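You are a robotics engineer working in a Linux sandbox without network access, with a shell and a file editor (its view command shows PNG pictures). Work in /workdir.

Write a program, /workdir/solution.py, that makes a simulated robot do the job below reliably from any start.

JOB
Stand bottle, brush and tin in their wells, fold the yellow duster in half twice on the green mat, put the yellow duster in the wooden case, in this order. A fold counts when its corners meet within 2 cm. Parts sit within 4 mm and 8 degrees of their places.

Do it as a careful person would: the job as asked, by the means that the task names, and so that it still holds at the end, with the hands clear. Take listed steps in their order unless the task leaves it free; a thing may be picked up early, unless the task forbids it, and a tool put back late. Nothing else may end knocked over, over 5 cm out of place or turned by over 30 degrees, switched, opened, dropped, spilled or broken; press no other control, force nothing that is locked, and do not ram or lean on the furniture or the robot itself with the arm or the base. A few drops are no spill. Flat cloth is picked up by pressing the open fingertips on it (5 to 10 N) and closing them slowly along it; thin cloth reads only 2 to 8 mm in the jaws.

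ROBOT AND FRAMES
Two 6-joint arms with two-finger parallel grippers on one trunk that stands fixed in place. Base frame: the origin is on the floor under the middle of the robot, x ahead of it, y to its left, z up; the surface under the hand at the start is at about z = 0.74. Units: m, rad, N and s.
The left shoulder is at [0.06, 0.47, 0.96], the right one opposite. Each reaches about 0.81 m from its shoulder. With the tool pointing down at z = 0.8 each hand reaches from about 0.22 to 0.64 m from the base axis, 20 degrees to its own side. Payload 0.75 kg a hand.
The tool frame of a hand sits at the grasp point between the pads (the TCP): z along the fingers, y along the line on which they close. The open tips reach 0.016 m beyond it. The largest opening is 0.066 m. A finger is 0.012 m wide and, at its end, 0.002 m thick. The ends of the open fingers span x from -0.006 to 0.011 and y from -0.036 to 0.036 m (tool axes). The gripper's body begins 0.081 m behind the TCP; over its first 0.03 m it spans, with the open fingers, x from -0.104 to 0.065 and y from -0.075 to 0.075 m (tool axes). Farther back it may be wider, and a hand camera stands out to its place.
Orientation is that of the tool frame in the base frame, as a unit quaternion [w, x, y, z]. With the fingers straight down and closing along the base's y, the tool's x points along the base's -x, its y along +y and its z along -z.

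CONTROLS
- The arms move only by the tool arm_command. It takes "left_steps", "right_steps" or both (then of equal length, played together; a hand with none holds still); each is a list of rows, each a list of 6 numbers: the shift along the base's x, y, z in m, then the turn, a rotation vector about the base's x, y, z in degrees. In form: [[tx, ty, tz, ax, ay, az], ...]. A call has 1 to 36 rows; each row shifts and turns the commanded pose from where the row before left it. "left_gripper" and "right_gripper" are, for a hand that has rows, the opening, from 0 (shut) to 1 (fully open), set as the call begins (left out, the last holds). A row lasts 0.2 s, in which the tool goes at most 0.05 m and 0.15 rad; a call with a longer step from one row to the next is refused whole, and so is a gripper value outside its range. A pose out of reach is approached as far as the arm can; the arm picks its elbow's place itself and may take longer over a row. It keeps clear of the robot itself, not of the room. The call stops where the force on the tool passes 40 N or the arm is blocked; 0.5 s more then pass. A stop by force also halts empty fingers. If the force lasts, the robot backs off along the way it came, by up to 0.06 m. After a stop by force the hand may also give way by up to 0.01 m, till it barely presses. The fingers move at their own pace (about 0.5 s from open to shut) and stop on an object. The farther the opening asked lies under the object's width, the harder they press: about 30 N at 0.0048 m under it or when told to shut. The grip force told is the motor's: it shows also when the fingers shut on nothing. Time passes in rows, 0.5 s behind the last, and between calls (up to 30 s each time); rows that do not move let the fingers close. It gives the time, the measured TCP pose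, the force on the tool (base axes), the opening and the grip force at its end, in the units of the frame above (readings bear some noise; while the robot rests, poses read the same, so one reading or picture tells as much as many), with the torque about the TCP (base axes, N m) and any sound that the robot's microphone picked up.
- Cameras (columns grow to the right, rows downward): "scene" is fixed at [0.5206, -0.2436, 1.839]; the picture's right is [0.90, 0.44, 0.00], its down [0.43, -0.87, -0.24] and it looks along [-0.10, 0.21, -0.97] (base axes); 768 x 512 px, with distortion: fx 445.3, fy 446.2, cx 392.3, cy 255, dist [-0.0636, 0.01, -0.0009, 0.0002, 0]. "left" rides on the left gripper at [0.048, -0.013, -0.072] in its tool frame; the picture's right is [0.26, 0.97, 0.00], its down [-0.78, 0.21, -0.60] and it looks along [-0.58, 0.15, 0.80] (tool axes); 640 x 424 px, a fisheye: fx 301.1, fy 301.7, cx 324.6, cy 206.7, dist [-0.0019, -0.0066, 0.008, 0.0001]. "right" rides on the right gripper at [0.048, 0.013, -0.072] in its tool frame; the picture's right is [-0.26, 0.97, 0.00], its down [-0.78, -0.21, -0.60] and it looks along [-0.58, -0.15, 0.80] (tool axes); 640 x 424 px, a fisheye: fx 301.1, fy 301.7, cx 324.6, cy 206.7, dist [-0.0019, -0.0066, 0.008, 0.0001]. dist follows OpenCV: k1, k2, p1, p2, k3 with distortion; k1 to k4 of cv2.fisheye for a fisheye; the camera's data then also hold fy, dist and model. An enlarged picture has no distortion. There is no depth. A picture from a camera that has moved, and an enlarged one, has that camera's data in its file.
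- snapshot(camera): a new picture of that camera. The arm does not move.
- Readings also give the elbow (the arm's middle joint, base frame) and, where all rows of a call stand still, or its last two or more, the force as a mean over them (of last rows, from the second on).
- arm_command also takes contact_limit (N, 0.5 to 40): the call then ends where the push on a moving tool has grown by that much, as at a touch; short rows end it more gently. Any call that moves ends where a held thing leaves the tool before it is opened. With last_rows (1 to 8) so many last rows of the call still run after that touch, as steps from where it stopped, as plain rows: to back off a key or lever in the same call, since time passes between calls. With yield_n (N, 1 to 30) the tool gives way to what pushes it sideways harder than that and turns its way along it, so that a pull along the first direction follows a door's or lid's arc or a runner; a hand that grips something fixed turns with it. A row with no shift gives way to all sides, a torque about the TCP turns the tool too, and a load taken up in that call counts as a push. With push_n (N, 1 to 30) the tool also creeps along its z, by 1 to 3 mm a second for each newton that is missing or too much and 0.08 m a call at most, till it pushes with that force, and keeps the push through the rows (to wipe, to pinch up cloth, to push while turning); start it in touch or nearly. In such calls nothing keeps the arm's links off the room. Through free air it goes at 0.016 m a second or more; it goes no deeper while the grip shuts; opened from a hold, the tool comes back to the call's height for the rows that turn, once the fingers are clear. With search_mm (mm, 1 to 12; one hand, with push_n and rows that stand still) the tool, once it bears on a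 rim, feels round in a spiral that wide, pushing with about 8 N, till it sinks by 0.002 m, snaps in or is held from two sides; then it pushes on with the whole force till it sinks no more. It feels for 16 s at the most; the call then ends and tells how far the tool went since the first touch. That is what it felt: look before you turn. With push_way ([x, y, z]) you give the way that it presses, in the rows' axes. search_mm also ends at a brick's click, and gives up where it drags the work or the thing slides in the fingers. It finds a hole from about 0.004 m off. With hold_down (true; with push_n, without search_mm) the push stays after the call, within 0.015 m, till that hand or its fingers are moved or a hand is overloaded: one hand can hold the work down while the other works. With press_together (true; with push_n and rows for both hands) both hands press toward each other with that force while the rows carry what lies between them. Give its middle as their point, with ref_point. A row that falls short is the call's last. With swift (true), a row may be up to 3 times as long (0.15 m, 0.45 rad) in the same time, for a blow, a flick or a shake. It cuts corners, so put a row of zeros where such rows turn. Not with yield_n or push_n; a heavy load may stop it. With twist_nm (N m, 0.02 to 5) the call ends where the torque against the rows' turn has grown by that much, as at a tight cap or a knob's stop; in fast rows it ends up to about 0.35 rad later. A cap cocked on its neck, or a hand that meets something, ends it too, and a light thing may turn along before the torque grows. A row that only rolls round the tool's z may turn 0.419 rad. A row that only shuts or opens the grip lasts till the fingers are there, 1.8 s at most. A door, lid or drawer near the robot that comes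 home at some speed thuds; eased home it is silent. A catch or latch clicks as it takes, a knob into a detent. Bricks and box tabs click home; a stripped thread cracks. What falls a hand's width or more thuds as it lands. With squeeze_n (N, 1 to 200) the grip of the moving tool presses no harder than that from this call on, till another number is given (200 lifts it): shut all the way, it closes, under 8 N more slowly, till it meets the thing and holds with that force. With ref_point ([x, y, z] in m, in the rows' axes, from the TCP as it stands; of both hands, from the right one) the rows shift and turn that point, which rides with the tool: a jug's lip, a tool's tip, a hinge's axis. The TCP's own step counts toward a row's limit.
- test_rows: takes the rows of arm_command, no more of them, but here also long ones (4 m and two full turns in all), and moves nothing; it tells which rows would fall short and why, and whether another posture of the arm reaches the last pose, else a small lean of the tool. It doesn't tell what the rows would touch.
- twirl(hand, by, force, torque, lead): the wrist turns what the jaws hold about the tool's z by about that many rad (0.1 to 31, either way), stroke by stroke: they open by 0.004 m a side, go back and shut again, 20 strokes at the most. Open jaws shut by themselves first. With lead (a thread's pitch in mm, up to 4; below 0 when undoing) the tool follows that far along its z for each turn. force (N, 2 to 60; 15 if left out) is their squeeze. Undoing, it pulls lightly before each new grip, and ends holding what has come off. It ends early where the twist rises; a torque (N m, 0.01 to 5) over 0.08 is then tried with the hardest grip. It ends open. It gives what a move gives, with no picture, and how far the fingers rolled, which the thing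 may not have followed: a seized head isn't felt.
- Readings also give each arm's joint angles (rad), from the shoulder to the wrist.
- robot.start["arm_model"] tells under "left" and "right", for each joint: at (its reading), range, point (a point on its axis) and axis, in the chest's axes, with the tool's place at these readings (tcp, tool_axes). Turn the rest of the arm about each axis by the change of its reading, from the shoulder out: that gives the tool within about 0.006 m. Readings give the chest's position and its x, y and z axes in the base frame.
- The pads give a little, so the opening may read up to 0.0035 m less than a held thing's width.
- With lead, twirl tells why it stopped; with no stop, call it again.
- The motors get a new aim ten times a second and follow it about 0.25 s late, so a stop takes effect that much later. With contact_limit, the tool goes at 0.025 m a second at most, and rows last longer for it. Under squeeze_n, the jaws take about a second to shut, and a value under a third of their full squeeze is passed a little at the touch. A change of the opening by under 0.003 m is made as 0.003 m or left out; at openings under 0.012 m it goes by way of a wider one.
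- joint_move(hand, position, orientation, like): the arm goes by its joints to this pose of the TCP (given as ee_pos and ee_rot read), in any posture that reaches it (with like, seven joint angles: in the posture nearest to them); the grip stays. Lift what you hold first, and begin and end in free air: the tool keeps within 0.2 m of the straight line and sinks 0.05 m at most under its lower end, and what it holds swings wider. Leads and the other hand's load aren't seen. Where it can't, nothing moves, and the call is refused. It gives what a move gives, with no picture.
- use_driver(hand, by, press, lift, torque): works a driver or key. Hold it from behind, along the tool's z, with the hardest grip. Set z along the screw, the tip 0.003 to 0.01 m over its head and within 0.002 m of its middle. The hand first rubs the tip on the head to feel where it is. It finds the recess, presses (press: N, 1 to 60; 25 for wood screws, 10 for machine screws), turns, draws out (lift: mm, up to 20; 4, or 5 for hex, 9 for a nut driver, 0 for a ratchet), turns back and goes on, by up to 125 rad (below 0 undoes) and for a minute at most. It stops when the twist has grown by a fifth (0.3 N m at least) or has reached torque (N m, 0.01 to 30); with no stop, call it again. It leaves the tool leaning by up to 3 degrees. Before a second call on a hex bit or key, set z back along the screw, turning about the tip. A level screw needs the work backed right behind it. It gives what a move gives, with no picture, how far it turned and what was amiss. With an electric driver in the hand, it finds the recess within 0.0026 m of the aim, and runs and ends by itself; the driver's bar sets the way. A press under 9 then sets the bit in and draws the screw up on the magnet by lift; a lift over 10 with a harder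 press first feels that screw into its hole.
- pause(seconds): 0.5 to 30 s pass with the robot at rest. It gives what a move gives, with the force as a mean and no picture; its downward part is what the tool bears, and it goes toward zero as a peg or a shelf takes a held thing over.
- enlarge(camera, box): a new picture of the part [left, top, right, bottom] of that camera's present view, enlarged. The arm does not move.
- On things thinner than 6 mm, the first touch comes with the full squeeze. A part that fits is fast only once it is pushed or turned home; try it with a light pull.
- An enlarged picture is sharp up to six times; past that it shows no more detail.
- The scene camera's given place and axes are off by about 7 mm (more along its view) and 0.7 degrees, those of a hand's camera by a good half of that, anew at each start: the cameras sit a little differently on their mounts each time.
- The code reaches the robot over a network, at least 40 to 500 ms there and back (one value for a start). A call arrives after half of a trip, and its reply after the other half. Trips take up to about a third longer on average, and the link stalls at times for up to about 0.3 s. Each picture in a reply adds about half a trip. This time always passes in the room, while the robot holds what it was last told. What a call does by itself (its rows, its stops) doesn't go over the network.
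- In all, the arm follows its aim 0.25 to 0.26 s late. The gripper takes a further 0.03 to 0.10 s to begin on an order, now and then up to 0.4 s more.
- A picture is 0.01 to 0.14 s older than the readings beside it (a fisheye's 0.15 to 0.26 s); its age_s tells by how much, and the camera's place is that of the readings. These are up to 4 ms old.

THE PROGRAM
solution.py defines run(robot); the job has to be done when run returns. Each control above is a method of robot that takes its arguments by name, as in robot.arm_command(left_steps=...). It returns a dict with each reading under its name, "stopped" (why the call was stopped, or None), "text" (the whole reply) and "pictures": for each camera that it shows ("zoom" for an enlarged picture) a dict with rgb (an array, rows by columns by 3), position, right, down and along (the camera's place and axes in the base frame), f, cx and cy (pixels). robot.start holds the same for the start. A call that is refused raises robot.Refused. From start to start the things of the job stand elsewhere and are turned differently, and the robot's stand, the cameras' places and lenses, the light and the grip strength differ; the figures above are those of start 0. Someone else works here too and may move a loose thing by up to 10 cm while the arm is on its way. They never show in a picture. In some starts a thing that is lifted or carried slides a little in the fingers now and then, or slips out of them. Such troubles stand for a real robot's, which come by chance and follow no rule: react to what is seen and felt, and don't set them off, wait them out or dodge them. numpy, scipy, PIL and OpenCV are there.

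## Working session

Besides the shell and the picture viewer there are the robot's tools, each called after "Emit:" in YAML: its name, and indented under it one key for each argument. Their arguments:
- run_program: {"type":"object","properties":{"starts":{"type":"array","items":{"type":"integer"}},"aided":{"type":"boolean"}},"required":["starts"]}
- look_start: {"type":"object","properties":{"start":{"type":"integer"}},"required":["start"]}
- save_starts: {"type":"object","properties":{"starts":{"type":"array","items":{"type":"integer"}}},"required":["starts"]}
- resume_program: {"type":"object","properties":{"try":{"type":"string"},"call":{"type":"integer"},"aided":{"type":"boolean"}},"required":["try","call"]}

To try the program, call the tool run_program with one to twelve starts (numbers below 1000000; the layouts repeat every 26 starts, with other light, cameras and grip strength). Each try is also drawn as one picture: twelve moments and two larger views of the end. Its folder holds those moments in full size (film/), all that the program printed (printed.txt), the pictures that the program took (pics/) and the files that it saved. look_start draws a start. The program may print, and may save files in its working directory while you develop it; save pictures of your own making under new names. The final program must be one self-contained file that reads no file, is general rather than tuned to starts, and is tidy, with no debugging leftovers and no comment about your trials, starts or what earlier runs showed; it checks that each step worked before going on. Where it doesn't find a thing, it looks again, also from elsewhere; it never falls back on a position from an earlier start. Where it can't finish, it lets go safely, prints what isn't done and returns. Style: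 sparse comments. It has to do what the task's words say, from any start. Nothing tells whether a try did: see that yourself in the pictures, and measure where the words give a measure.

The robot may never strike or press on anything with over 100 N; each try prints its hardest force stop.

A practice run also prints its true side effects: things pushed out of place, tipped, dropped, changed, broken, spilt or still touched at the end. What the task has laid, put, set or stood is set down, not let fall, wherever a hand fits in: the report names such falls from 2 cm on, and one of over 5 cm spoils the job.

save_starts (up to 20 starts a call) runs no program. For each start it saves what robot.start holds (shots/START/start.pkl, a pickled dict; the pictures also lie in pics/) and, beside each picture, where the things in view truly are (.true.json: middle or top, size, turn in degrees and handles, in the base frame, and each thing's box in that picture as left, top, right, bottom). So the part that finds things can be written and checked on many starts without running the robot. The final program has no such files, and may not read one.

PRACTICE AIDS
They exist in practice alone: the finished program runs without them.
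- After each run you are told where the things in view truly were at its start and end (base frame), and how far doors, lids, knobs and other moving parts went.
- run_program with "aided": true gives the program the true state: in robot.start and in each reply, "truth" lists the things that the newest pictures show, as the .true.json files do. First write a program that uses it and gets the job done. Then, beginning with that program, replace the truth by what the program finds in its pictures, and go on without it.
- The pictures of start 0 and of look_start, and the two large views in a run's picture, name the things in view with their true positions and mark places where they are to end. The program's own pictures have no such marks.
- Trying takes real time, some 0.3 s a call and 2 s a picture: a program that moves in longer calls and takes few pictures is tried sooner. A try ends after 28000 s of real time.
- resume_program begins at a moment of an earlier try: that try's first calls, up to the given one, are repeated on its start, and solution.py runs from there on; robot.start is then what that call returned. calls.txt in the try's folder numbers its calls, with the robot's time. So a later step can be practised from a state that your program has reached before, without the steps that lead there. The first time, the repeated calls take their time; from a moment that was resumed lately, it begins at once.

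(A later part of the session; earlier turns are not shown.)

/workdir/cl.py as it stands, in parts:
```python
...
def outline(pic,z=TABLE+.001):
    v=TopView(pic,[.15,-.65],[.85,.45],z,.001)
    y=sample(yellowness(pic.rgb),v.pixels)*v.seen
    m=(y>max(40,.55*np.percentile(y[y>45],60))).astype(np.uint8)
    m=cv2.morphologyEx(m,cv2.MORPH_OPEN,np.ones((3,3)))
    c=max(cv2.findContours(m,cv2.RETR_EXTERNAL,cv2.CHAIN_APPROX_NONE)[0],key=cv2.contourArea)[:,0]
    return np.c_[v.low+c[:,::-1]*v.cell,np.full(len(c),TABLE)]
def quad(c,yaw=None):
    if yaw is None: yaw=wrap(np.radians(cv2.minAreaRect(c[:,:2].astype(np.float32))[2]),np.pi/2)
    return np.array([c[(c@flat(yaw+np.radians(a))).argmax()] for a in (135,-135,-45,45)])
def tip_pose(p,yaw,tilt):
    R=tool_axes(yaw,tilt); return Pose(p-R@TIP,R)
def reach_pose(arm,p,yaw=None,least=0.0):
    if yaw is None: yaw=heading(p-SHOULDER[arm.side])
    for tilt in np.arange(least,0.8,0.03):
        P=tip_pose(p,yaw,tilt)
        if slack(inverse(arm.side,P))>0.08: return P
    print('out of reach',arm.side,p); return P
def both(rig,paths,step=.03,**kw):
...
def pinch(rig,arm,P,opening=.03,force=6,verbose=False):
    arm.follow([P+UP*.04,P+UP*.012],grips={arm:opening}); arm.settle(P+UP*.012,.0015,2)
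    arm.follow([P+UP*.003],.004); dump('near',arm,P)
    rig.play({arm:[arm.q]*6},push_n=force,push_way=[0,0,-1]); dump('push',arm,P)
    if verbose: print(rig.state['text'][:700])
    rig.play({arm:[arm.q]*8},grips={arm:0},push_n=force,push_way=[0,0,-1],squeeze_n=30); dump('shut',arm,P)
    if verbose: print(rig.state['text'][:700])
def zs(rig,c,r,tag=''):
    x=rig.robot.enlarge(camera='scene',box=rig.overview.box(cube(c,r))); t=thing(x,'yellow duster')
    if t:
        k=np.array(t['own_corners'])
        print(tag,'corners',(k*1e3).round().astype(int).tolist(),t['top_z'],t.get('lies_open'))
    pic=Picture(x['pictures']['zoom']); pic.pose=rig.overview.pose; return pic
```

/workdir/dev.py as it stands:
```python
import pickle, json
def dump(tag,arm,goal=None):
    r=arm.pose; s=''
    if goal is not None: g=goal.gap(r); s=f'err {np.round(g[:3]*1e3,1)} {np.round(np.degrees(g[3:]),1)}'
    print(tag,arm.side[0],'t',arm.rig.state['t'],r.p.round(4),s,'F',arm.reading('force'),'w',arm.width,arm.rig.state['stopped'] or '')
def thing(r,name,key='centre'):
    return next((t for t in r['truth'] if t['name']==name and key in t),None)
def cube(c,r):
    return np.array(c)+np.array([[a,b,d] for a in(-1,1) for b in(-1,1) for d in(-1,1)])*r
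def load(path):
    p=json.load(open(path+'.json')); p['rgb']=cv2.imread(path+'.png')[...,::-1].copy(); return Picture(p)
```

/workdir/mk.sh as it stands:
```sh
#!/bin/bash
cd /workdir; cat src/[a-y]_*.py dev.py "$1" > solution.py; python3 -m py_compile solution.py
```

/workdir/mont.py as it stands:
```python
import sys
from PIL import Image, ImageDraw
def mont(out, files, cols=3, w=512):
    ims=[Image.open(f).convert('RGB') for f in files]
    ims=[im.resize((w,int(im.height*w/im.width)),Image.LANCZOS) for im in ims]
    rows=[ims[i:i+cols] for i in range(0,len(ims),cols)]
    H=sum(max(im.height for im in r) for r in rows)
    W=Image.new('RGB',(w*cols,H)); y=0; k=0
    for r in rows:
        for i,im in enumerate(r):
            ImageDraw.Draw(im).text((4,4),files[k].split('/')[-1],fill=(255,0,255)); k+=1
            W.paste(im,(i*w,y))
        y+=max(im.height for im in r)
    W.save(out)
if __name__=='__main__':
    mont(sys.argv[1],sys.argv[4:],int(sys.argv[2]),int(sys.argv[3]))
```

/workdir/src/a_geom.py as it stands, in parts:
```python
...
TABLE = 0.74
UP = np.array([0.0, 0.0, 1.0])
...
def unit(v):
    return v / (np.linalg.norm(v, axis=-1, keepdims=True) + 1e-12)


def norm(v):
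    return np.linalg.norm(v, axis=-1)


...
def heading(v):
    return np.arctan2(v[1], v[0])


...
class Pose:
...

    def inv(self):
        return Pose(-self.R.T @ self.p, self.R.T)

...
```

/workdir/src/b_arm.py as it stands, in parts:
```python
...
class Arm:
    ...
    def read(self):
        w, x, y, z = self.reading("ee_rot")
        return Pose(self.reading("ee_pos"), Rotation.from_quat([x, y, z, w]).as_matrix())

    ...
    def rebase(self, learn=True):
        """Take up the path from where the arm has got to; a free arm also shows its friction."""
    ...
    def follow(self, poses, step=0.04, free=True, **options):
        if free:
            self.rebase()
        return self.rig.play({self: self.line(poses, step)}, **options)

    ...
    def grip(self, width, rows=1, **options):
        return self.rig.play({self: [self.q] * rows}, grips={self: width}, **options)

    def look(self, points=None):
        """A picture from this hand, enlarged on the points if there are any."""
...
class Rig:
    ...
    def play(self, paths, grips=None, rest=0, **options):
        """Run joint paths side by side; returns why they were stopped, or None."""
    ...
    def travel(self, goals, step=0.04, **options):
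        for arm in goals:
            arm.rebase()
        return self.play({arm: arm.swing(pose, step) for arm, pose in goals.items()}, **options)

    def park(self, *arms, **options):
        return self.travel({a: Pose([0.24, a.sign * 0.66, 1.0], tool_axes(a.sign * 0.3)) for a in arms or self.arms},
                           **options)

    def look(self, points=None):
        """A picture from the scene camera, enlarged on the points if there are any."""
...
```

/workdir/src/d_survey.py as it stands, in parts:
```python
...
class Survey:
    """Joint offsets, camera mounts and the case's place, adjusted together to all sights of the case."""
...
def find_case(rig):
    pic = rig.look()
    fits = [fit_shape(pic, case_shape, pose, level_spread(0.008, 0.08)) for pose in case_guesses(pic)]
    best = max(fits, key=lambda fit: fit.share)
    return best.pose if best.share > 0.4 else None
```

View /workdir/v/a.png

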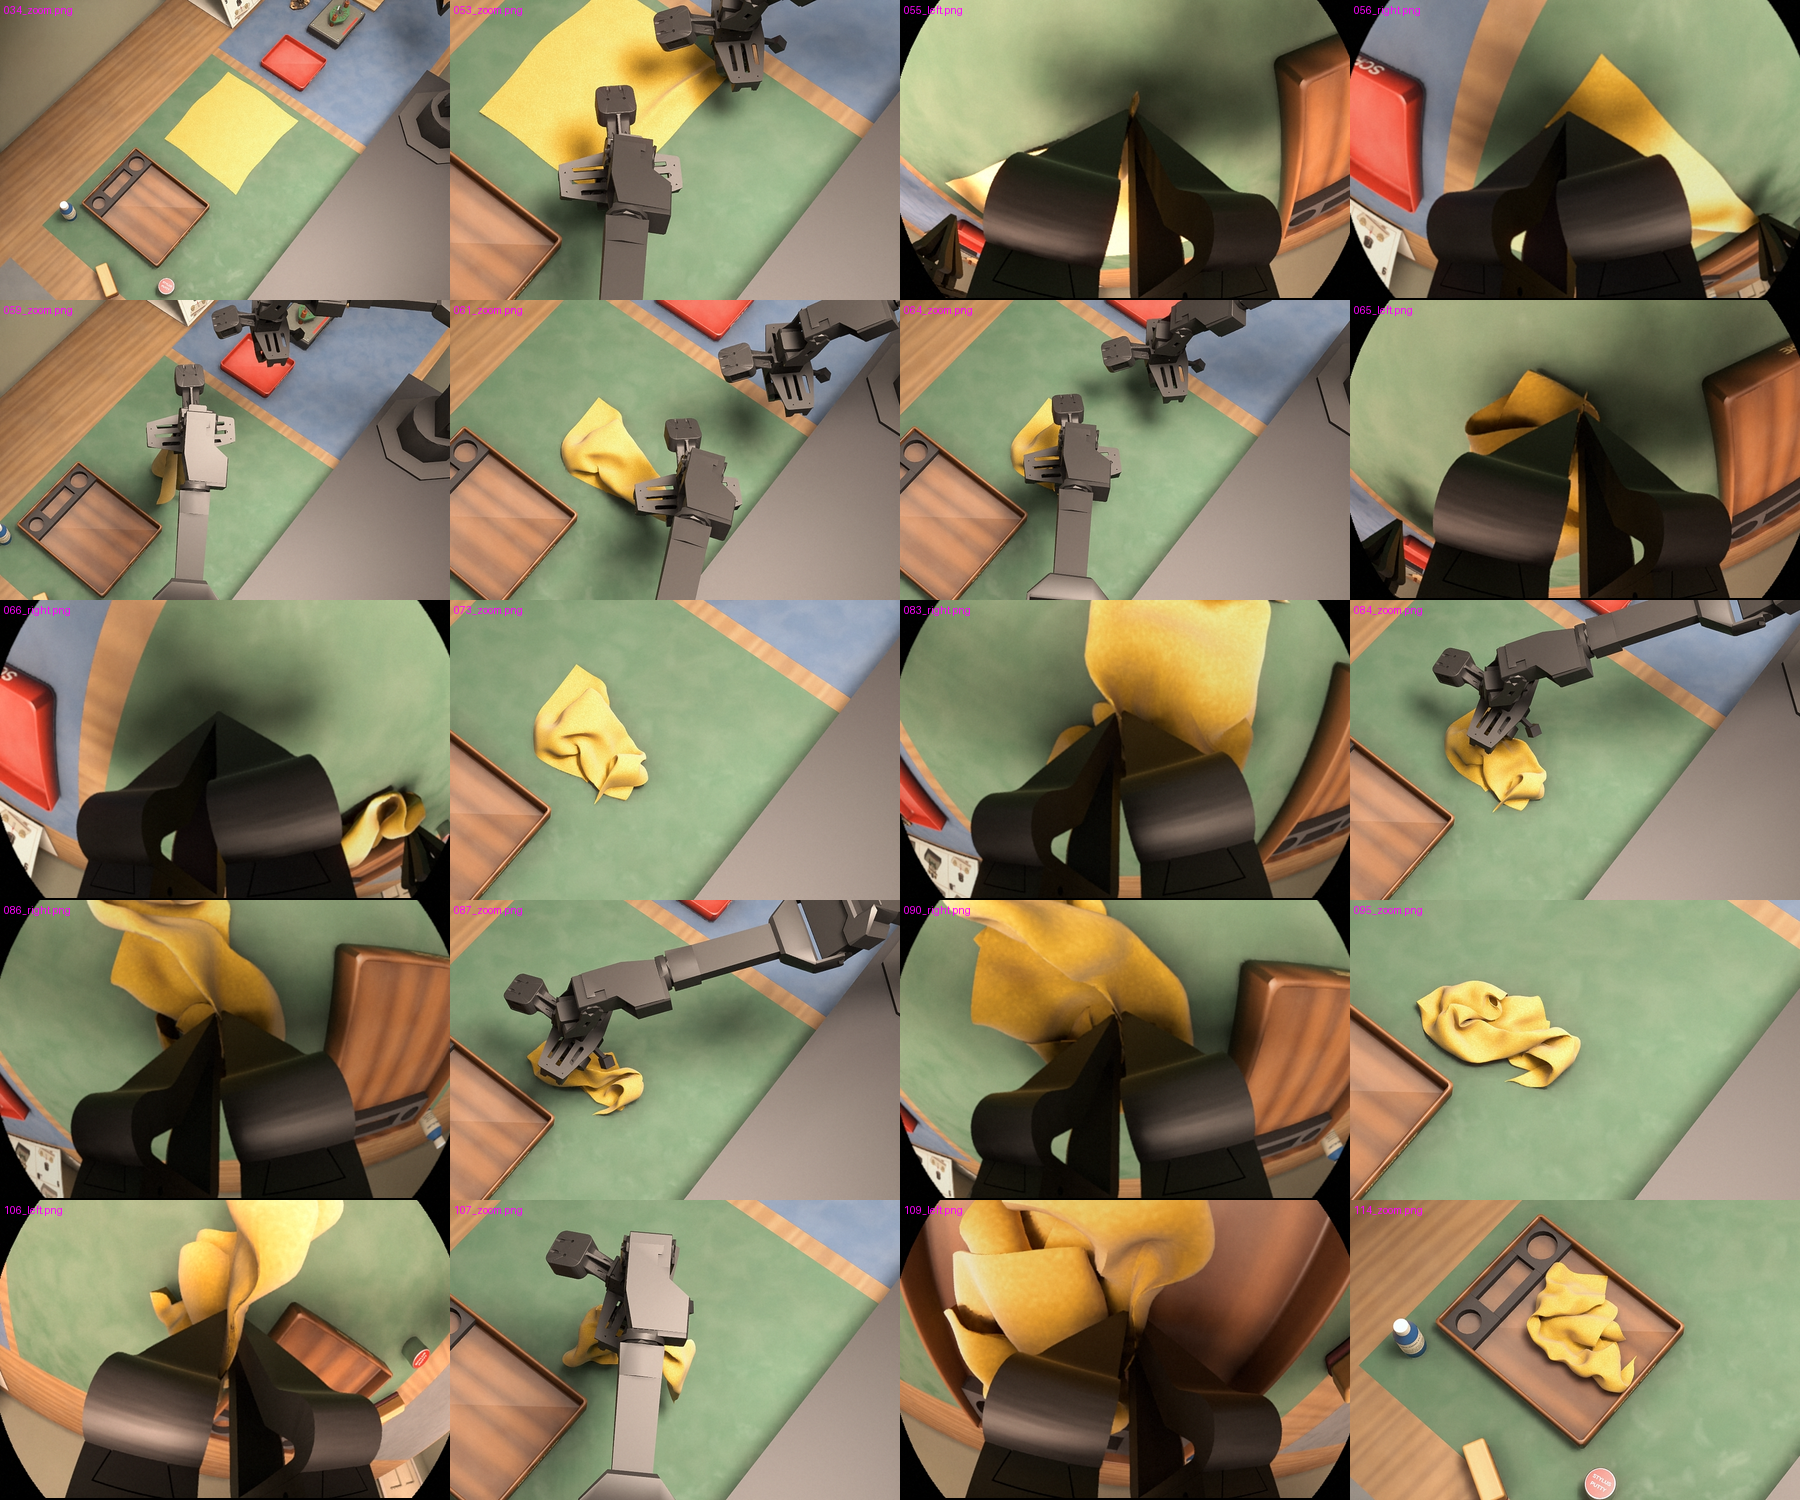

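```bash
cd /workdir && cat > e4.py <<'E'
import os
def run(robot):
    np.set_printoptions(precision=3,suppress=True,linewidth=200)
    print(os.getcwd(),os.path.exists('/workdir/dev.py'))
    rig=Rig(robot); rig.park(); L,R=rig.arms
    sv=Survey(rig,find_case(rig)); sv.run()
    A,B,C,D=k=quad(outline(zs(rig,[.5,-.15,TABLE],[.3,.35,0],'start')))
    V=int(np.argmin([norm(A[:2]-p) for p in ([.38,0],[.37,-.02],[.34,-.01],[.43,.02],[.44,.06])]))
    # opening, inset from the front edge, inset from the side edge, heading of the left, heading at the end, lost length along the edge, across
    op,ix,iy,h0,h1,ly,lx=[(.02,.011,.011,-45,-135,.018,.018),(.02,.012,.01,-90,-90,.01,.022),(.03,.005,.01,-90,-90,.01,.02),(.02,.008,.012,0,0,.022,.008),(.03,.016,.01,-90,-90,.01,.03)][V]
    print('variant',V,op,ix,iy,h0,h1)
    u=unit(D-A+C-B); v=unit(A-B); yaw=heading(u); W=norm(A-B); N=norm(D-A)
    pa=A+u*ix-v*iy; pb=B+u*ix+v*iy
    PL=reach_pose(L,pa,yaw+np.radians(h0)); PR=reach_pose(R,pb,yaw-np.radians(h0))
    rig.travel({L:PL+UP*.08,R:PR+UP*.08})
    pinch(rig,L,PL,op); print(rig.state['text'][-400:]); L.look()
    PL=PL+UP*.02-v*(2*(ly-iy)+.008); L.follow([PL],.01,free=False); dump('lift',L,PL)
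    pinch(rig,R,PR,op); R.look()
    R.follow([PR+UP*.02],.01,free=False); dump('lift',R,PR+UP*.02)
    w=W/2-ly-.003; n=N-lx
    c=.03-W/2; xf=.45
    def at(x,z,t=0):
        h=np.radians(h0+(h1-h0)*t)
        return {L:reach_pose(L,np.array([x,c+w,TABLE+z]),h),R:reach_pose(R,np.array([x,c-w,TABLE+z]),-h)}
    def go(pts,step=.03):
        P=[at(*p) for p in pts]; L.rebase(); R.rebase(); both(rig,{a:[p[a] for p in P] for a in (L,R)},step)
    go([(.45,n*.7),(.48,n+.02)]); zs(rig,[.45,c,.85],[.2,.25,.1],'hang')
    go([(xf+.03,n),(xf-n/2-.005,n/2-.005),(xf-n*.75,n*.3)],.02); pic=zs(rig,[.4,c,.78],[.15,.22,.04],'draped')
    o=outline(pic); o=o[o[:,0]>xf-.06]; _,_,C,D=quad(o,0); print('far',C,D)
    if abs(norm(C-D)-W)<.02: c=(C+D)[1]/2; xf=(C+D)[0]/2
    go([(xf-n*.5,n*.45,.3),(xf-.06,.07,.7),(xf-ix,.025,1)],.015); zs(rig,[.4,c,.78],[.15,.22,.04],'over'); L.look(); R.look()
    go([(xf-ix,.008,1)],.01); dump('down',L); dump('down',R)
    rig.play({L:[L.q]*3,R:[R.q]*3},grips={L:.04,R:.04}); go([(xf-ix,.08,1)],.015); rig.park()
    A,B,C,D=k=quad(outline(zs(rig,[.39,c,TABLE],[.1,.18,0],'fold1')))
    e=(B+C)/2; f=(A+D)/2; d=unit(f-e); yaw=heading(d)-np.pi/2
    P=tip_pose(e+d*.016,yaw,0); rig.travel({R:P+UP*.08}); pinch(rig,R,P)
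    n=norm(f-e)-.03
    arc=[P+d*n/2*(1-np.cos(t))+UP*(.012+n/2*.8*np.sin(t)) for t in np.linspace(.3,np.pi,13)]
    R.follow(arc[:5],.015,free=False); R.look(); zs(rig,[.39,c,.78],[.12,.2,.04],'arc')
    R.follow(arc[5:],.015); R.look()
    R.grip(.03,3); R.follow([arc[-1]+UP*.08],.015); rig.park()
    zs(rig,[.39,c+.07,TABLE],[.12,.13,0],'fold2')
E
cat cl.py e4.py > /tmp/e.py && ./mk.sh /tmp/e.py
```

```text
(no output)
```

Emit:
run_program:
  starts: [2,13,8,22,10]
  aided: true

```text
start 2: the program crashed; ended at 66 s after 34 calls; force stops 0; side effects: rc cloth is still touched; picture: runs/010_start2/film.png
truly, at the start (base frame, m): fluid bottle middle [0.62, 0.411, 0.782], turned -1.0 degrees; record brush middle [0.516, 0.405, 0.759], turned -2.0 degrees; putty tin middle [0.314, 0.382, 0.757], turned -145.0 degrees; yellow duster middle [0.555, -0.097, 0.74], its own corners [[0.384, 0.004, 0.741], [0.474, -0.271, 0.741], [0.717, -0.196, 0.741], [0.627, 0.078, 0.743]], 100% lying open; green mat top [0.435, 0.07, 0.74], turned 90.0 degrees; wooden case top [0.496, 0.21, 0.745], turned -90.0 degrees
truly, at the end (base frame, m): fluid bottle middle [0.62, 0.411, 0.782], turned -1.0 degrees; record brush middle [0.516, 0.405, 0.759], turned -2.0 degrees; putty tin middle [0.314, 0.382, 0.757], turned -145.0 degrees; yellow duster middle [0.553, -0.095, 0.741], its own corners [[0.384, 0.005, 0.74], [0.47, -0.267, 0.741], [0.714, -0.195, 0.741], [0.622, 0.08, 0.743]], 100% lying open; green mat top [0.435, 0.07, 0.74], turned 90.0 degrees; wooden case top [0.496, 0.21, 0.745], turned -90.0 degrees; scrap tray middle [0.49, -0.4, 0.752], turned -90.0 degrees; wooden case middle [0.525, 0.21, 0.755], turned -90.0 degrees; switch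 spacer middle [0.475, -0.568, 0.807], turned -90.0 degrees; switch spacer middle [0.475, -0.568, 0.783], turned -90.0 degrees; green wafer middle [0.475, -0.6, 0.795], turned -90.0 degrees; selector base middle [0.475, -0.6, 0.8], turned -90.0 degrees; switch spacer middle [0.475, -0.632, 0.807], turned -90.0 degrees; burnt wafer middle [0.61, -0.61, 0.743], turned -98.0 degrees
/workdir/runs/010_start2 True
start corners [[384, 4, 741], [474, -271, 741], [717, -196, 741], [627, 78, 743]] 0.743 1.0
variant 0 0.02 0.011 0.011 -45 -135
near l t 60.7 [ 0.397 -0.006  0.759] err [-0.8  0.4  2.7] [ 0.2  0.1 -0. ] F [1.4, -0.9, 13.2] w 0.0203 
push l t 62.5 [ 0.397 -0.006  0.759] err [-0.8  0.6  2.7] [ 0.2  0.1 -0. ] F [2.8, -3.5, 9.8] w 0.0203 
shut l t 65.7 [ 0.398 -0.005  0.759] err [0.5 1.7 2.9] [ 0.3  0.1 -0.1] F [-0.7, 0.5, 10.0] w 0.0 
mean force: [-3.4, -2.11, 1.54]
right_wrist_torque: [-0.09, 0.07, 0.01]
right_grip_width: 0.0659
right_grip_force: 0.1
right_joint angles: [0.499, 0.543, 0.0, 1.527, 0.005, 1.028, -0.565]
right_elbow: [0.241, -0.3709, 1.186]
left joints allow a turn about the tool's z of: [3.491, -2.443]
chest position: [0.0001, 0.0001, 0.9599]
chest axes: [[1.0, 0.0, 0.0001], [0.0, 1.0, 0.0], [-0.0001, 0.0, 1.0]]
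Traceback (most recent call last):
  File "solution.py", line 786, in run
    PL=PL+UP*.02-v*(2*(ly-iy)+.008); L.follow([PL],.01,free=False); dump('lift',L,PL)
       ~~~~~~~~~^~~~~~~~~~~~~~~~~~~
TypeError: unsupported operand type(s) for -: 'Pose' and 'float'

start 13: the program crashed; ended at 81 s after 34 calls; force stops 0; side effects: rc cloth is still touched; picture: runs/010_start13/film.png
truly, at the start (base frame, m): fluid bottle middle [0.661, 0.303, 0.782], turned -94.0 degrees; record brush middle [0.467, 0.367, 0.759], turned -27.0 degrees; putty tin middle [0.346, 0.286, 0.757], turned -169.0 degrees; yellow duster middle [0.499, -0.167, 0.74], its own corners [[0.367, -0.018, 0.741], [0.369, -0.307, 0.741], [0.622, -0.31, 0.741], [0.62, -0.021, 0.743]], 100% lying open; green mat top [0.435, 0.02, 0.74], turned 90.0 degrees; wooden case top [0.496, 0.16, 0.745], turned -90.0 degrees; wooden case middle [0.525, 0.16, 0.755], turned -90.0 degrees
truly, at the end (base frame, m): fluid bottle middle [0.661, 0.303, 0.782], turned -94.0 degrees; record brush middle [0.467, 0.367, 0.759], turned -27.0 degrees; putty tin middle [0.346, 0.286, 0.757], turned -169.0 degrees; yellow duster middle [0.499, -0.167, 0.74], its own corners [[0.375, -0.022, 0.74], [0.369, -0.307, 0.741], [0.622, -0.31, 0.741], [0.62, -0.021, 0.743]], 100% lying open; green mat top [0.435, 0.02, 0.74], turned 90.0 degrees; wooden case top [0.496, 0.16, 0.745], turned -90.0 degrees; scrap tray middle [0.49, -0.45, 0.752], turned -90.0 degrees; wooden case middle [0.525, 0.16, 0.755], turned -90.0 degrees; switch spacer middle [0.475, -0.618, 0.807], turned -90.0 degrees; switch spacer middle [0.475, -0.618, 0.783], turned -90.0 degrees; green wafer middle [0.475, -0.65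, 0.795], turned -90.0 degrees; selector base middle [0.475, -0.65, 0.8], turned -90.0 degrees; switch spacer middle [0.475, -0.682, 0.807], turned -90.0 degrees
/workdir/runs/010_start13 True
start corners [[367, -18, 741], [369, -307, 741], [622, -310, 741], [620, -21, 743]] 0.743 1.0
variant 1 0.02 0.012 0.01 -90 -90
near l t 74.8 [ 0.383 -0.03   0.763] err [ 1.6 -1.5  6.4] [-0.5 -0.3  0.2] F [1.0, -3.0, 1.8] w 0.0202 
push l t 76.9 [ 0.383 -0.031  0.759] err [ 2.4 -2.8  2.5] [-0.9 -0.6  0.4] F [-3.0, 4.5, 12.2] w 0.0204 
shut l t 80.1 [ 0.382 -0.032  0.759] err [ 0.6 -4.1  2.3] [-1.  -0.5  0.3] F [-2.0, 1.1, 10.0] w 0.0 
mean force: [-5.72, -3.47, 1.01]
right_wrist_torque: [0.06, -0.2, -0.01]
right_grip_width: 0.0659
right_grip_force: 0.1
right_joint angles: [0.51, 0.307, 0.0, 1.937, 0.01, 0.901, -1.066]
right_elbow: [0.1889, -0.3978, 1.2281]
left joints allow a turn about the tool's z of: [2.269, -3.665]
chest position: [-0.0001, -0.0, 0.9602]
chest axes: [[1.0, 0.0, 0.0001], [0.0, 1.0, 0.0], [-0.0001, 0.0, 1.0]]
Traceback (most recent call last):
  File "solution.py", line 786, in run
    PL=PL+UP*.02-v*(2*(ly-iy)+.008); L.follow([PL],.01,free=False); dump('lift',L,PL)
       ~~~~~~~~~^~~~~~~~~~~~~~~~~~~
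TypeError: unsupported operand type(s) for -: 'Pose' and 'float'

start 8: the program crashed; ended at 62 s after 34 calls; force stops 0; side effects: rc cloth is still touched; picture: runs/010_start8/film.png
truly, at the start (base frame, m): fluid bottle middle [0.702, 0.256, 0.782], turned 22.0 degrees; record brush middle [0.578, 0.409, 0.759], turned -168.0 degrees; putty tin middle [0.467, 0.426, 0.757], turned 88.0 degrees; yellow duster middle [0.501, -0.119, 0.74], its own corners [[0.337, -0.006, 0.741], [0.408, -0.287, 0.741], [0.655, -0.23, 0.741], [0.584, 0.051, 0.743]], 100% lying open; green mat top [0.435, 0.07, 0.74], turned 90.0 degrees; wooden case top [0.496, 0.21, 0.745], turned -90.0 degrees; wooden case middle [0.525, 0.21, 0.755], turned -90.0 degrees
truly, at the end (base frame, m): fluid bottle middle [0.702, 0.256, 0.782], turned 22.0 degrees; record brush middle [0.578, 0.409, 0.759], turned -168.0 degrees; putty tin middle [0.467, 0.426, 0.757], turned 88.0 degrees; yellow duster middle [0.496, -0.118, 0.74], its own corners [[0.34, -0.008, 0.74], [0.407, -0.287, 0.741], [0.652, -0.224, 0.741], [0.571, 0.054, 0.743]], 100% lying open; green mat top [0.435, 0.07, 0.74], turned 90.0 degrees; wooden case top [0.496, 0.21, 0.745], turned -90.0 degrees; scrap tray middle [0.49, -0.4, 0.752], turned -90.0 degrees; wooden case middle [0.525, 0.21, 0.755], turned -90.0 degrees; selector base middle [0.475, -0.6, 0.8], turned -90.0 degrees; burnt wafer middle [0.61, -0.61, 0.743], turned -98.0 degrees
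/workdir/runs/010_start8 True
start corners [[337, -6, 741], [408, -287, 741], [655, -230, 741], [584, 51, 743]] 0.743 1.0
variant 2 0.03 0.005 0.01 -90 -90
near l t 57.7 [ 0.343 -0.021  0.758] err [-1.   0.9  2. ] [-0.   0.3  0.1] F [1.0, -4.3, 2.6] w 0.03 
push l t 59.5 [ 0.344 -0.022  0.756] err [ 0.7 -0.7  0.5] [-0.6 -0.1  0.1] F [-1.8, 3.2, 11.8] w 0.0297 
shut l t 61.8 [ 0.346 -0.021  0.756] err [3.  0.  0.3] [-0.8 -0.2  0.2] F [-0.9, 4.0, 8.2] w 0.0 
_mean force: [-1.97, -1.3, 1.87]
right_wrist_torque: [-0.03, 0.13, -0.02]
right_grip_width: 0.066
right_grip_force: 0.1
right_joint angles: [0.506, 0.365, 0.0, 1.843, 0.061, 0.946, -1.3]
right_elbow: [0.202, -0.391, 1.2189]
left joints allow a turn about the tool's z of: [2.618, -3.316]
chest position: [-0.0002, 0.0001, 0.9601]
chest axes: [[1.0, 0.0, 0.0001], [0.0, 1.0, 0.0], [-0.0001, 0.0, 1.0]]
Traceback (most recent call last):
  File "solution.py", line 786, in run
    PL=PL+UP*.02-v*(2*(ly-iy)+.008); L.follow([PL],.01,free=False); dump('lift',L,PL)
       ~~~~~~~~~^~~~~~~~~~~~~~~~~~~
TypeError: unsupported operand type(s) for -: 'Pose' and 'float'

start 22: the program crashed; ended at 66 s after 34 calls; force stops 0; side effects: rc cloth is still touched; picture: runs/010_start22/film.png
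truly, at the start (base frame, m): fluid bottle middle [0.701, 0.239, 0.782], turned -169.0 degrees; record brush middle [0.372, 0.361, 0.759], turned 133.0 degrees; putty tin middle [0.455, 0.34, 0.757], turned 44.0 degrees; yellow duster middle [0.549, -0.145, 0.74], its own corners [[0.435, 0.018, 0.741], [0.403, -0.27, 0.741], [0.655, -0.303, 0.741], [0.686, -0.015, 0.743]], 100% lying open; green mat top [0.435, 0.02, 0.74], turned 90.0 degrees; wooden case top [0.496, 0.16, 0.745], turned -90.0 degrees; wooden case middle [0.525, 0.16, 0.755], turned -90.0 degrees
truly, at the end (base frame, m): fluid bottle middle [0.701, 0.239, 0.782], turned -169.0 degrees; record brush middle [0.372, 0.361, 0.759], turned 133.0 degrees; putty tin middle [0.455, 0.34, 0.757], turned 44.0 degrees; yellow duster middle [0.549, -0.145, 0.741], its own corners [[0.435, 0.005, 0.74], [0.402, -0.266, 0.741], [0.653, -0.303, 0.741], [0.686, -0.015, 0.743]], 100% lying open; green mat top [0.435, 0.02, 0.74], turned 90.0 degrees; wooden case top [0.496, 0.16, 0.745], turned -90.0 degrees; wooden case middle [0.525, 0.16, 0.755], turned -90.0 degrees; scrap tray middle [0.49, -0.45, 0.752], turned -90.0 degrees; green wafer middle [0.475, -0.65, 0.795], turned -90.0 degrees; selector base middle [0.475, -0.65, 0.8], turned -90.0 degrees; switch spacer middle [0.475, -0.682, 0.807], turned -90.0 degrees
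/workdir/runs/010_start22 True
start corners [[435, 18, 741], [403, -270, 741], [655, -303, 741], [686, -15, 743]] 0.743 1.0
variant 3 0.02 0.008 0.012 0 0
near l t 61.8 [0.44  0.007 0.76 ] err [-1.2 -1.5  3.8] [-0.1 -0.2  0. ] F [-8.7, 13.1, 5.4] w 0.0196 
push l t 63.6 [0.441 0.006 0.76 ] err [-0.7 -2.5  3.5] [-0.2 -0.3 -0. ] F [-5.6, 8.2, 9.6] w 0.0193 
shut l t 66.0 [0.441 0.006 0.76 ] err [-1.  -3.   3.4] [-0.2 -0.3 -0. ] F [-4.1, 5.0, 9.3] w 0.0016 
ht_mean force: [-2.68, -1.54, 1.8]
right_wrist_torque: [-0.09, 0.08, -0.03]
right_grip_width: 0.066
right_grip_force: 0.1
right_joint angles: [0.545, 0.382, 0.0, 1.822, -0.024, 0.906, 0.721]
right_elbow: [0.203, -0.383, 1.2162]
left joints allow a turn about the tool's z of: [3.84, -2.269]
chest position: [-0.0002, 0.0, 0.9599]
chest axes: [[1.0, 0.0, 0.0001], [0.0, 1.0, 0.0], [-0.0001, 0.0, 1.0]]
Traceback (most recent call last):
  File "solution.py", line 786, in run
    PL=PL+UP*.02-v*(2*(ly-iy)+.008); L.follow([PL],.01,free=False); dump('lift',L,PL)
       ~~~~~~~~~^~~~~~~~~~~~~~~~~~~
TypeError: unsupported operand type(s) for -: 'Pose' and 'float'

start 10: the program crashed; ended at 68 s after 34 calls; force stops 0; side effects: rc cloth is still touched; picture: runs/010_start10/film.png
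truly, at the start (base frame, m): fluid bottle middle [0.644, 0.43, 0.782], turned 54.0 degrees; record brush middle [0.479, 0.422, 0.759], turned 15.0 degrees; putty tin middle [0.575, 0.385, 0.757], turned -39.0 degrees; yellow duster middle [0.55, -0.104, 0.74], its own corners [[0.44, 0.063, 0.741], [0.401, -0.224, 0.741], [0.651, -0.264, 0.741], [0.691, 0.022, 0.743]], 100% lying open; green mat top [0.435, 0.07, 0.74], turned 90.0 degrees; wooden case top [0.496, 0.21, 0.745], turned -90.0 degrees; wooden case middle [0.525, 0.21, 0.755], turned -90.0 degrees
truly, at the end (base frame, m): fluid bottle middle [0.644, 0.43, 0.782], turned 54.0 degrees; record brush middle [0.479, 0.422, 0.759], turned 15.0 degrees; putty tin middle [0.575, 0.385, 0.757], turned -39.0 degrees; yellow duster middle [0.538, -0.09, 0.742], its own corners [[0.452, 0.06, 0.74], [0.391, -0.206, 0.741], [0.642, -0.248, 0.741], [0.67, 0.04, 0.743]], 98% lying open; green mat top [0.435, 0.07, 0.74], turned 90.0 degrees; wooden case top [0.496, 0.21, 0.745], turned -90.0 degrees; wooden case middle [0.525, 0.21, 0.755], turned -90.0 degrees; scrap tray middle [0.49, -0.4, 0.752], turned -90.0 degrees; switch spacer middle [0.475, -0.568, 0.807], turned -90.0 degrees; switch spacer middle [0.475, -0.568, 0.783], turned -90.0 degrees; green wafer middle [0.475, -0.6, 0.795], turned -90.0 degrees; selector base middle [0.475, -0.6, 0.8], turned -90.0 degrees; switch spacer middle [0.475, -0.632, 0.807], turned -90.0 degrees
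/workdir/runs/010_start10 True
start corners [[440, 63, 741], [401, -224, 741], [651, -264, 741], [691, 22, 743]] 0.743 1.0
variant 4 0.03 0.016 0.01 -90 -90
near l t 63.3 [0.457 0.055 0.758] err [-1.2  0.9  1.9] [0.3 0.2 0. ] F [7.0, -6.9, 9.4] w 0.0298 
push l t 65.1 [0.457 0.055 0.758] err [-1.2  0.9  1.9] [0.2 0.2 0. ] F [8.2, -7.5, 9.5] w 0.0294 
shut l t 67.6 [0.456 0.054 0.758] err [-1.7  0.1  1.8] [0. 0. 0.] F [4.4, -4.6, 9.0] w 0.0016 
t_mean force: [-3.6, -2.68, 1.17]
right_wrist_torque: [0.02, -0.03, -0.04]
right_grip_width: 0.0659
right_grip_force: 0.1
right_joint angles: [0.63, 0.513, 0.0, 1.602, -0.01, 1.063, -0.77]
right_elbow: [0.2209, -0.353, 1.1917]
left joints allow a turn about the tool's z of: [2.094, -3.84]
chest position: [-0.0002, 0.0001, 0.96]
chest axes: [[1.0, 0.0, 0.0002], [0.0, 1.0, 0.0], [-0.0002, 0.0, 1.0]]
Traceback (most recent call last):
  File "solution.py", line 786, in run
    PL=PL+UP*.02-v*(2*(ly-iy)+.008); L.follow([PL],.01,free=False); dump('lift',L,PL)
       ~~~~~~~~~^~~~~~~~~~~~~~~~~~~
TypeError: unsupported operand type(s) for -: 'Pose' and 'float'
```

```bash
cd /workdir && python3 mont.py v/a.png 3 500 $(for s in 2 13 8 22 10; do ls runs/010_start$s/pics/*left.png | tail -1; done)
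```

```text
(no output)
```

View /workdir/v/a.png

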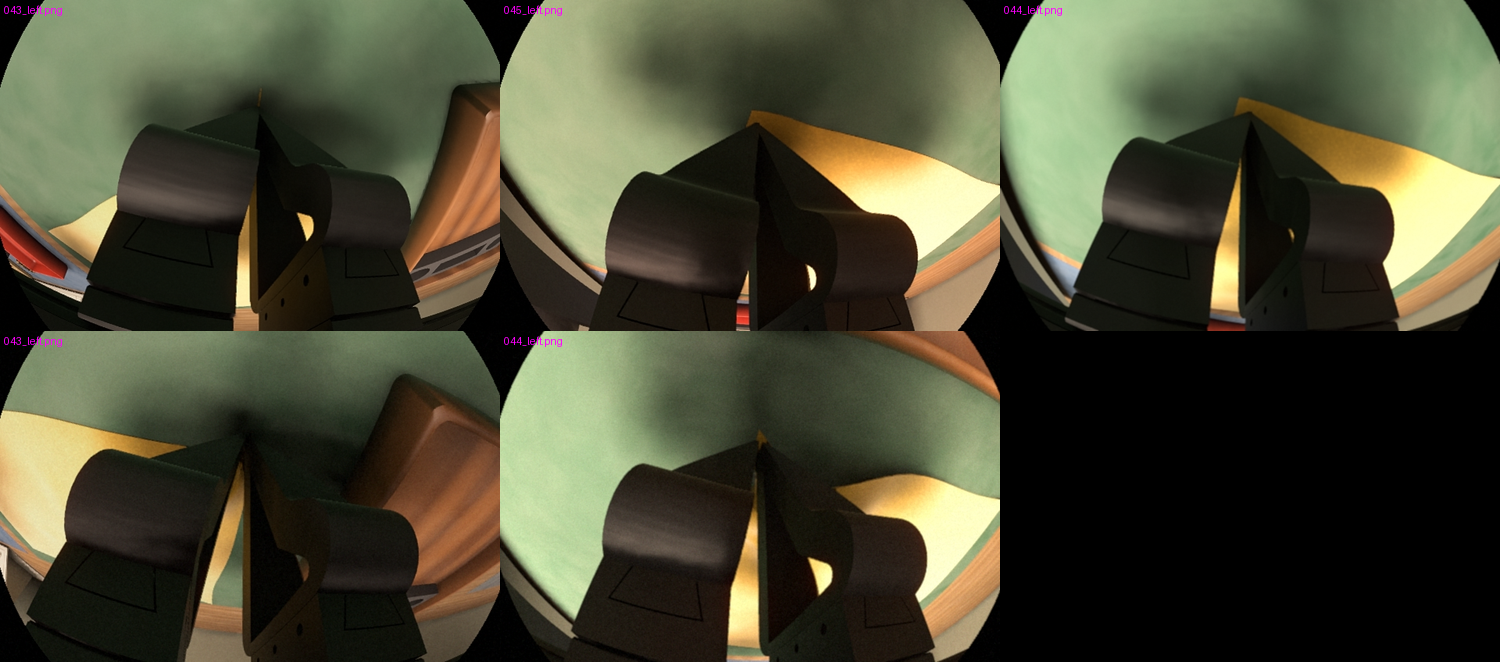

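```bash
cd /workdir && python3 mont.py v/a.png 2 900 runs/009_start13/pics/109_left.png runs/009_start13/pics/114_zoom.png runs/009_start13/pics/073_zoom.png runs/009_start13/pics/090_right.png
```

```text
(no output)
```

View /workdir/v/a.png

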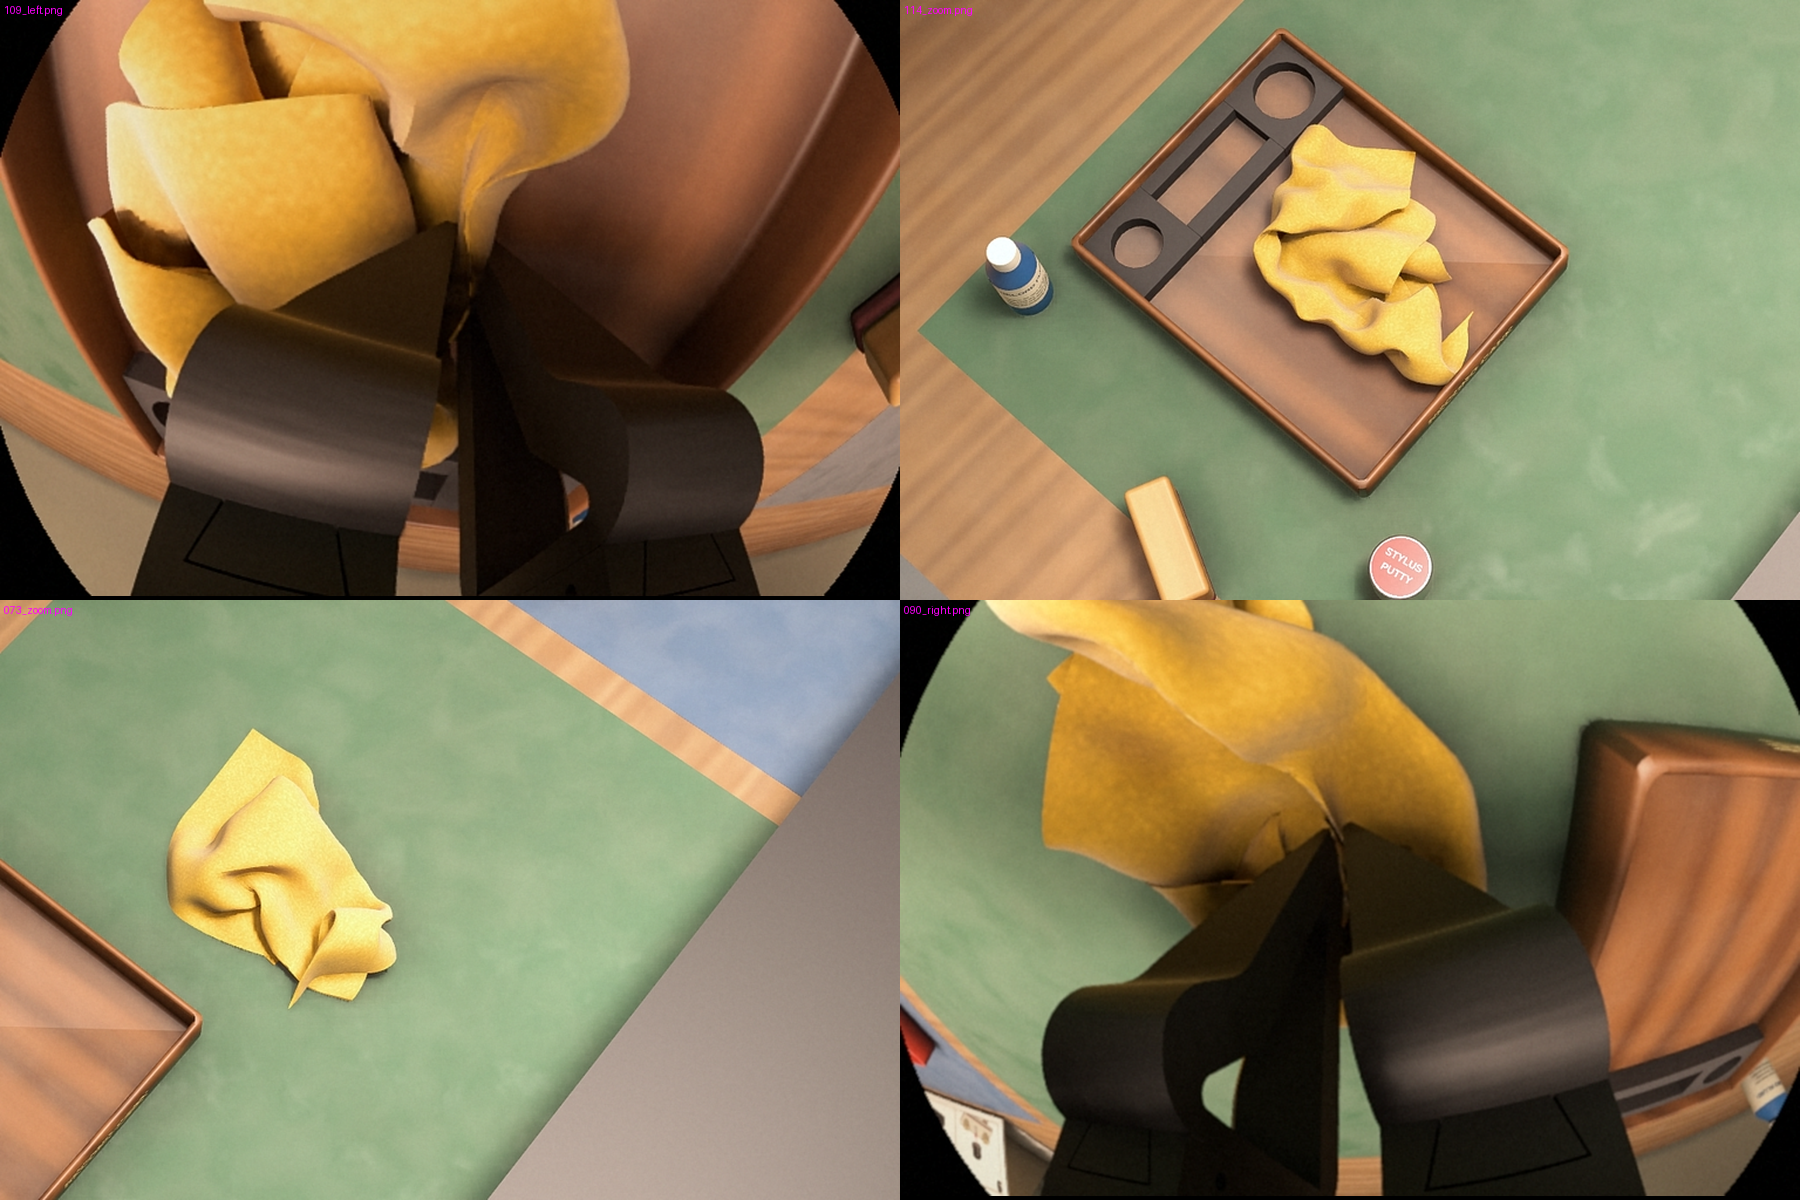

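```bash
cd /workdir && python3 - <<'E'
s=open('src/a_geom.py').read()
s=s.replace('''    def inv(self):''','''    def __sub__(self, shift):
        return Pose(self.p - shift, self.R)

    def inv(self):''')
open('src/a_geom.py','w').write(s)
s=open('dev.py').read()
s='''import os, builtins
def print(*a):
    if '/runs/' in os.getcwd():
        with open('log.txt','a') as f: builtins.print(*a,file=f)
    else: builtins.print(*a)
START=int(os.getcwd().split('start')[-1]) if '/runs/' in os.getcwd() else 0
np.set_printoptions(precision=3,suppress=True,linewidth=200)
'''+s
open('dev.py','w').write(s)
s=open('e4.py').read()
s=s.replace("    print(os.getcwd(),os.path.exists('/workdir/dev.py'))\n","")
s=s.replace("V=int(np.argmin([norm(A[:2]-p) for p in ([.38,0],[.37,-.02],[.34,-.01],[.43,.02],[.44,.06])]))","V=START//26%6")
i=s.index("[(.02,.011"); j=s.index("[V]\n")
s=s[:i]+"[(.03,.014,.014,-45,-135,.026,.026),(.03,.014,.014,-45,-45,.026,.026),(.03,.019,.01,-90,-90,.01,.034),(.04,.024,.01,-90,-90,.01,.044),(.03,.009,.019,0,0,.034,.009),(.03,.017,.017,-135,-135,.025,.025)]"+s[j:]
s=s.replace("print(rig.state['text'][-400:]); ","")
open('e4.py','w').write(s)
E
cat cl.py e4.py > /tmp/e.py && ./mk.sh /tmp/e.py
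```

```text
(no output)
```

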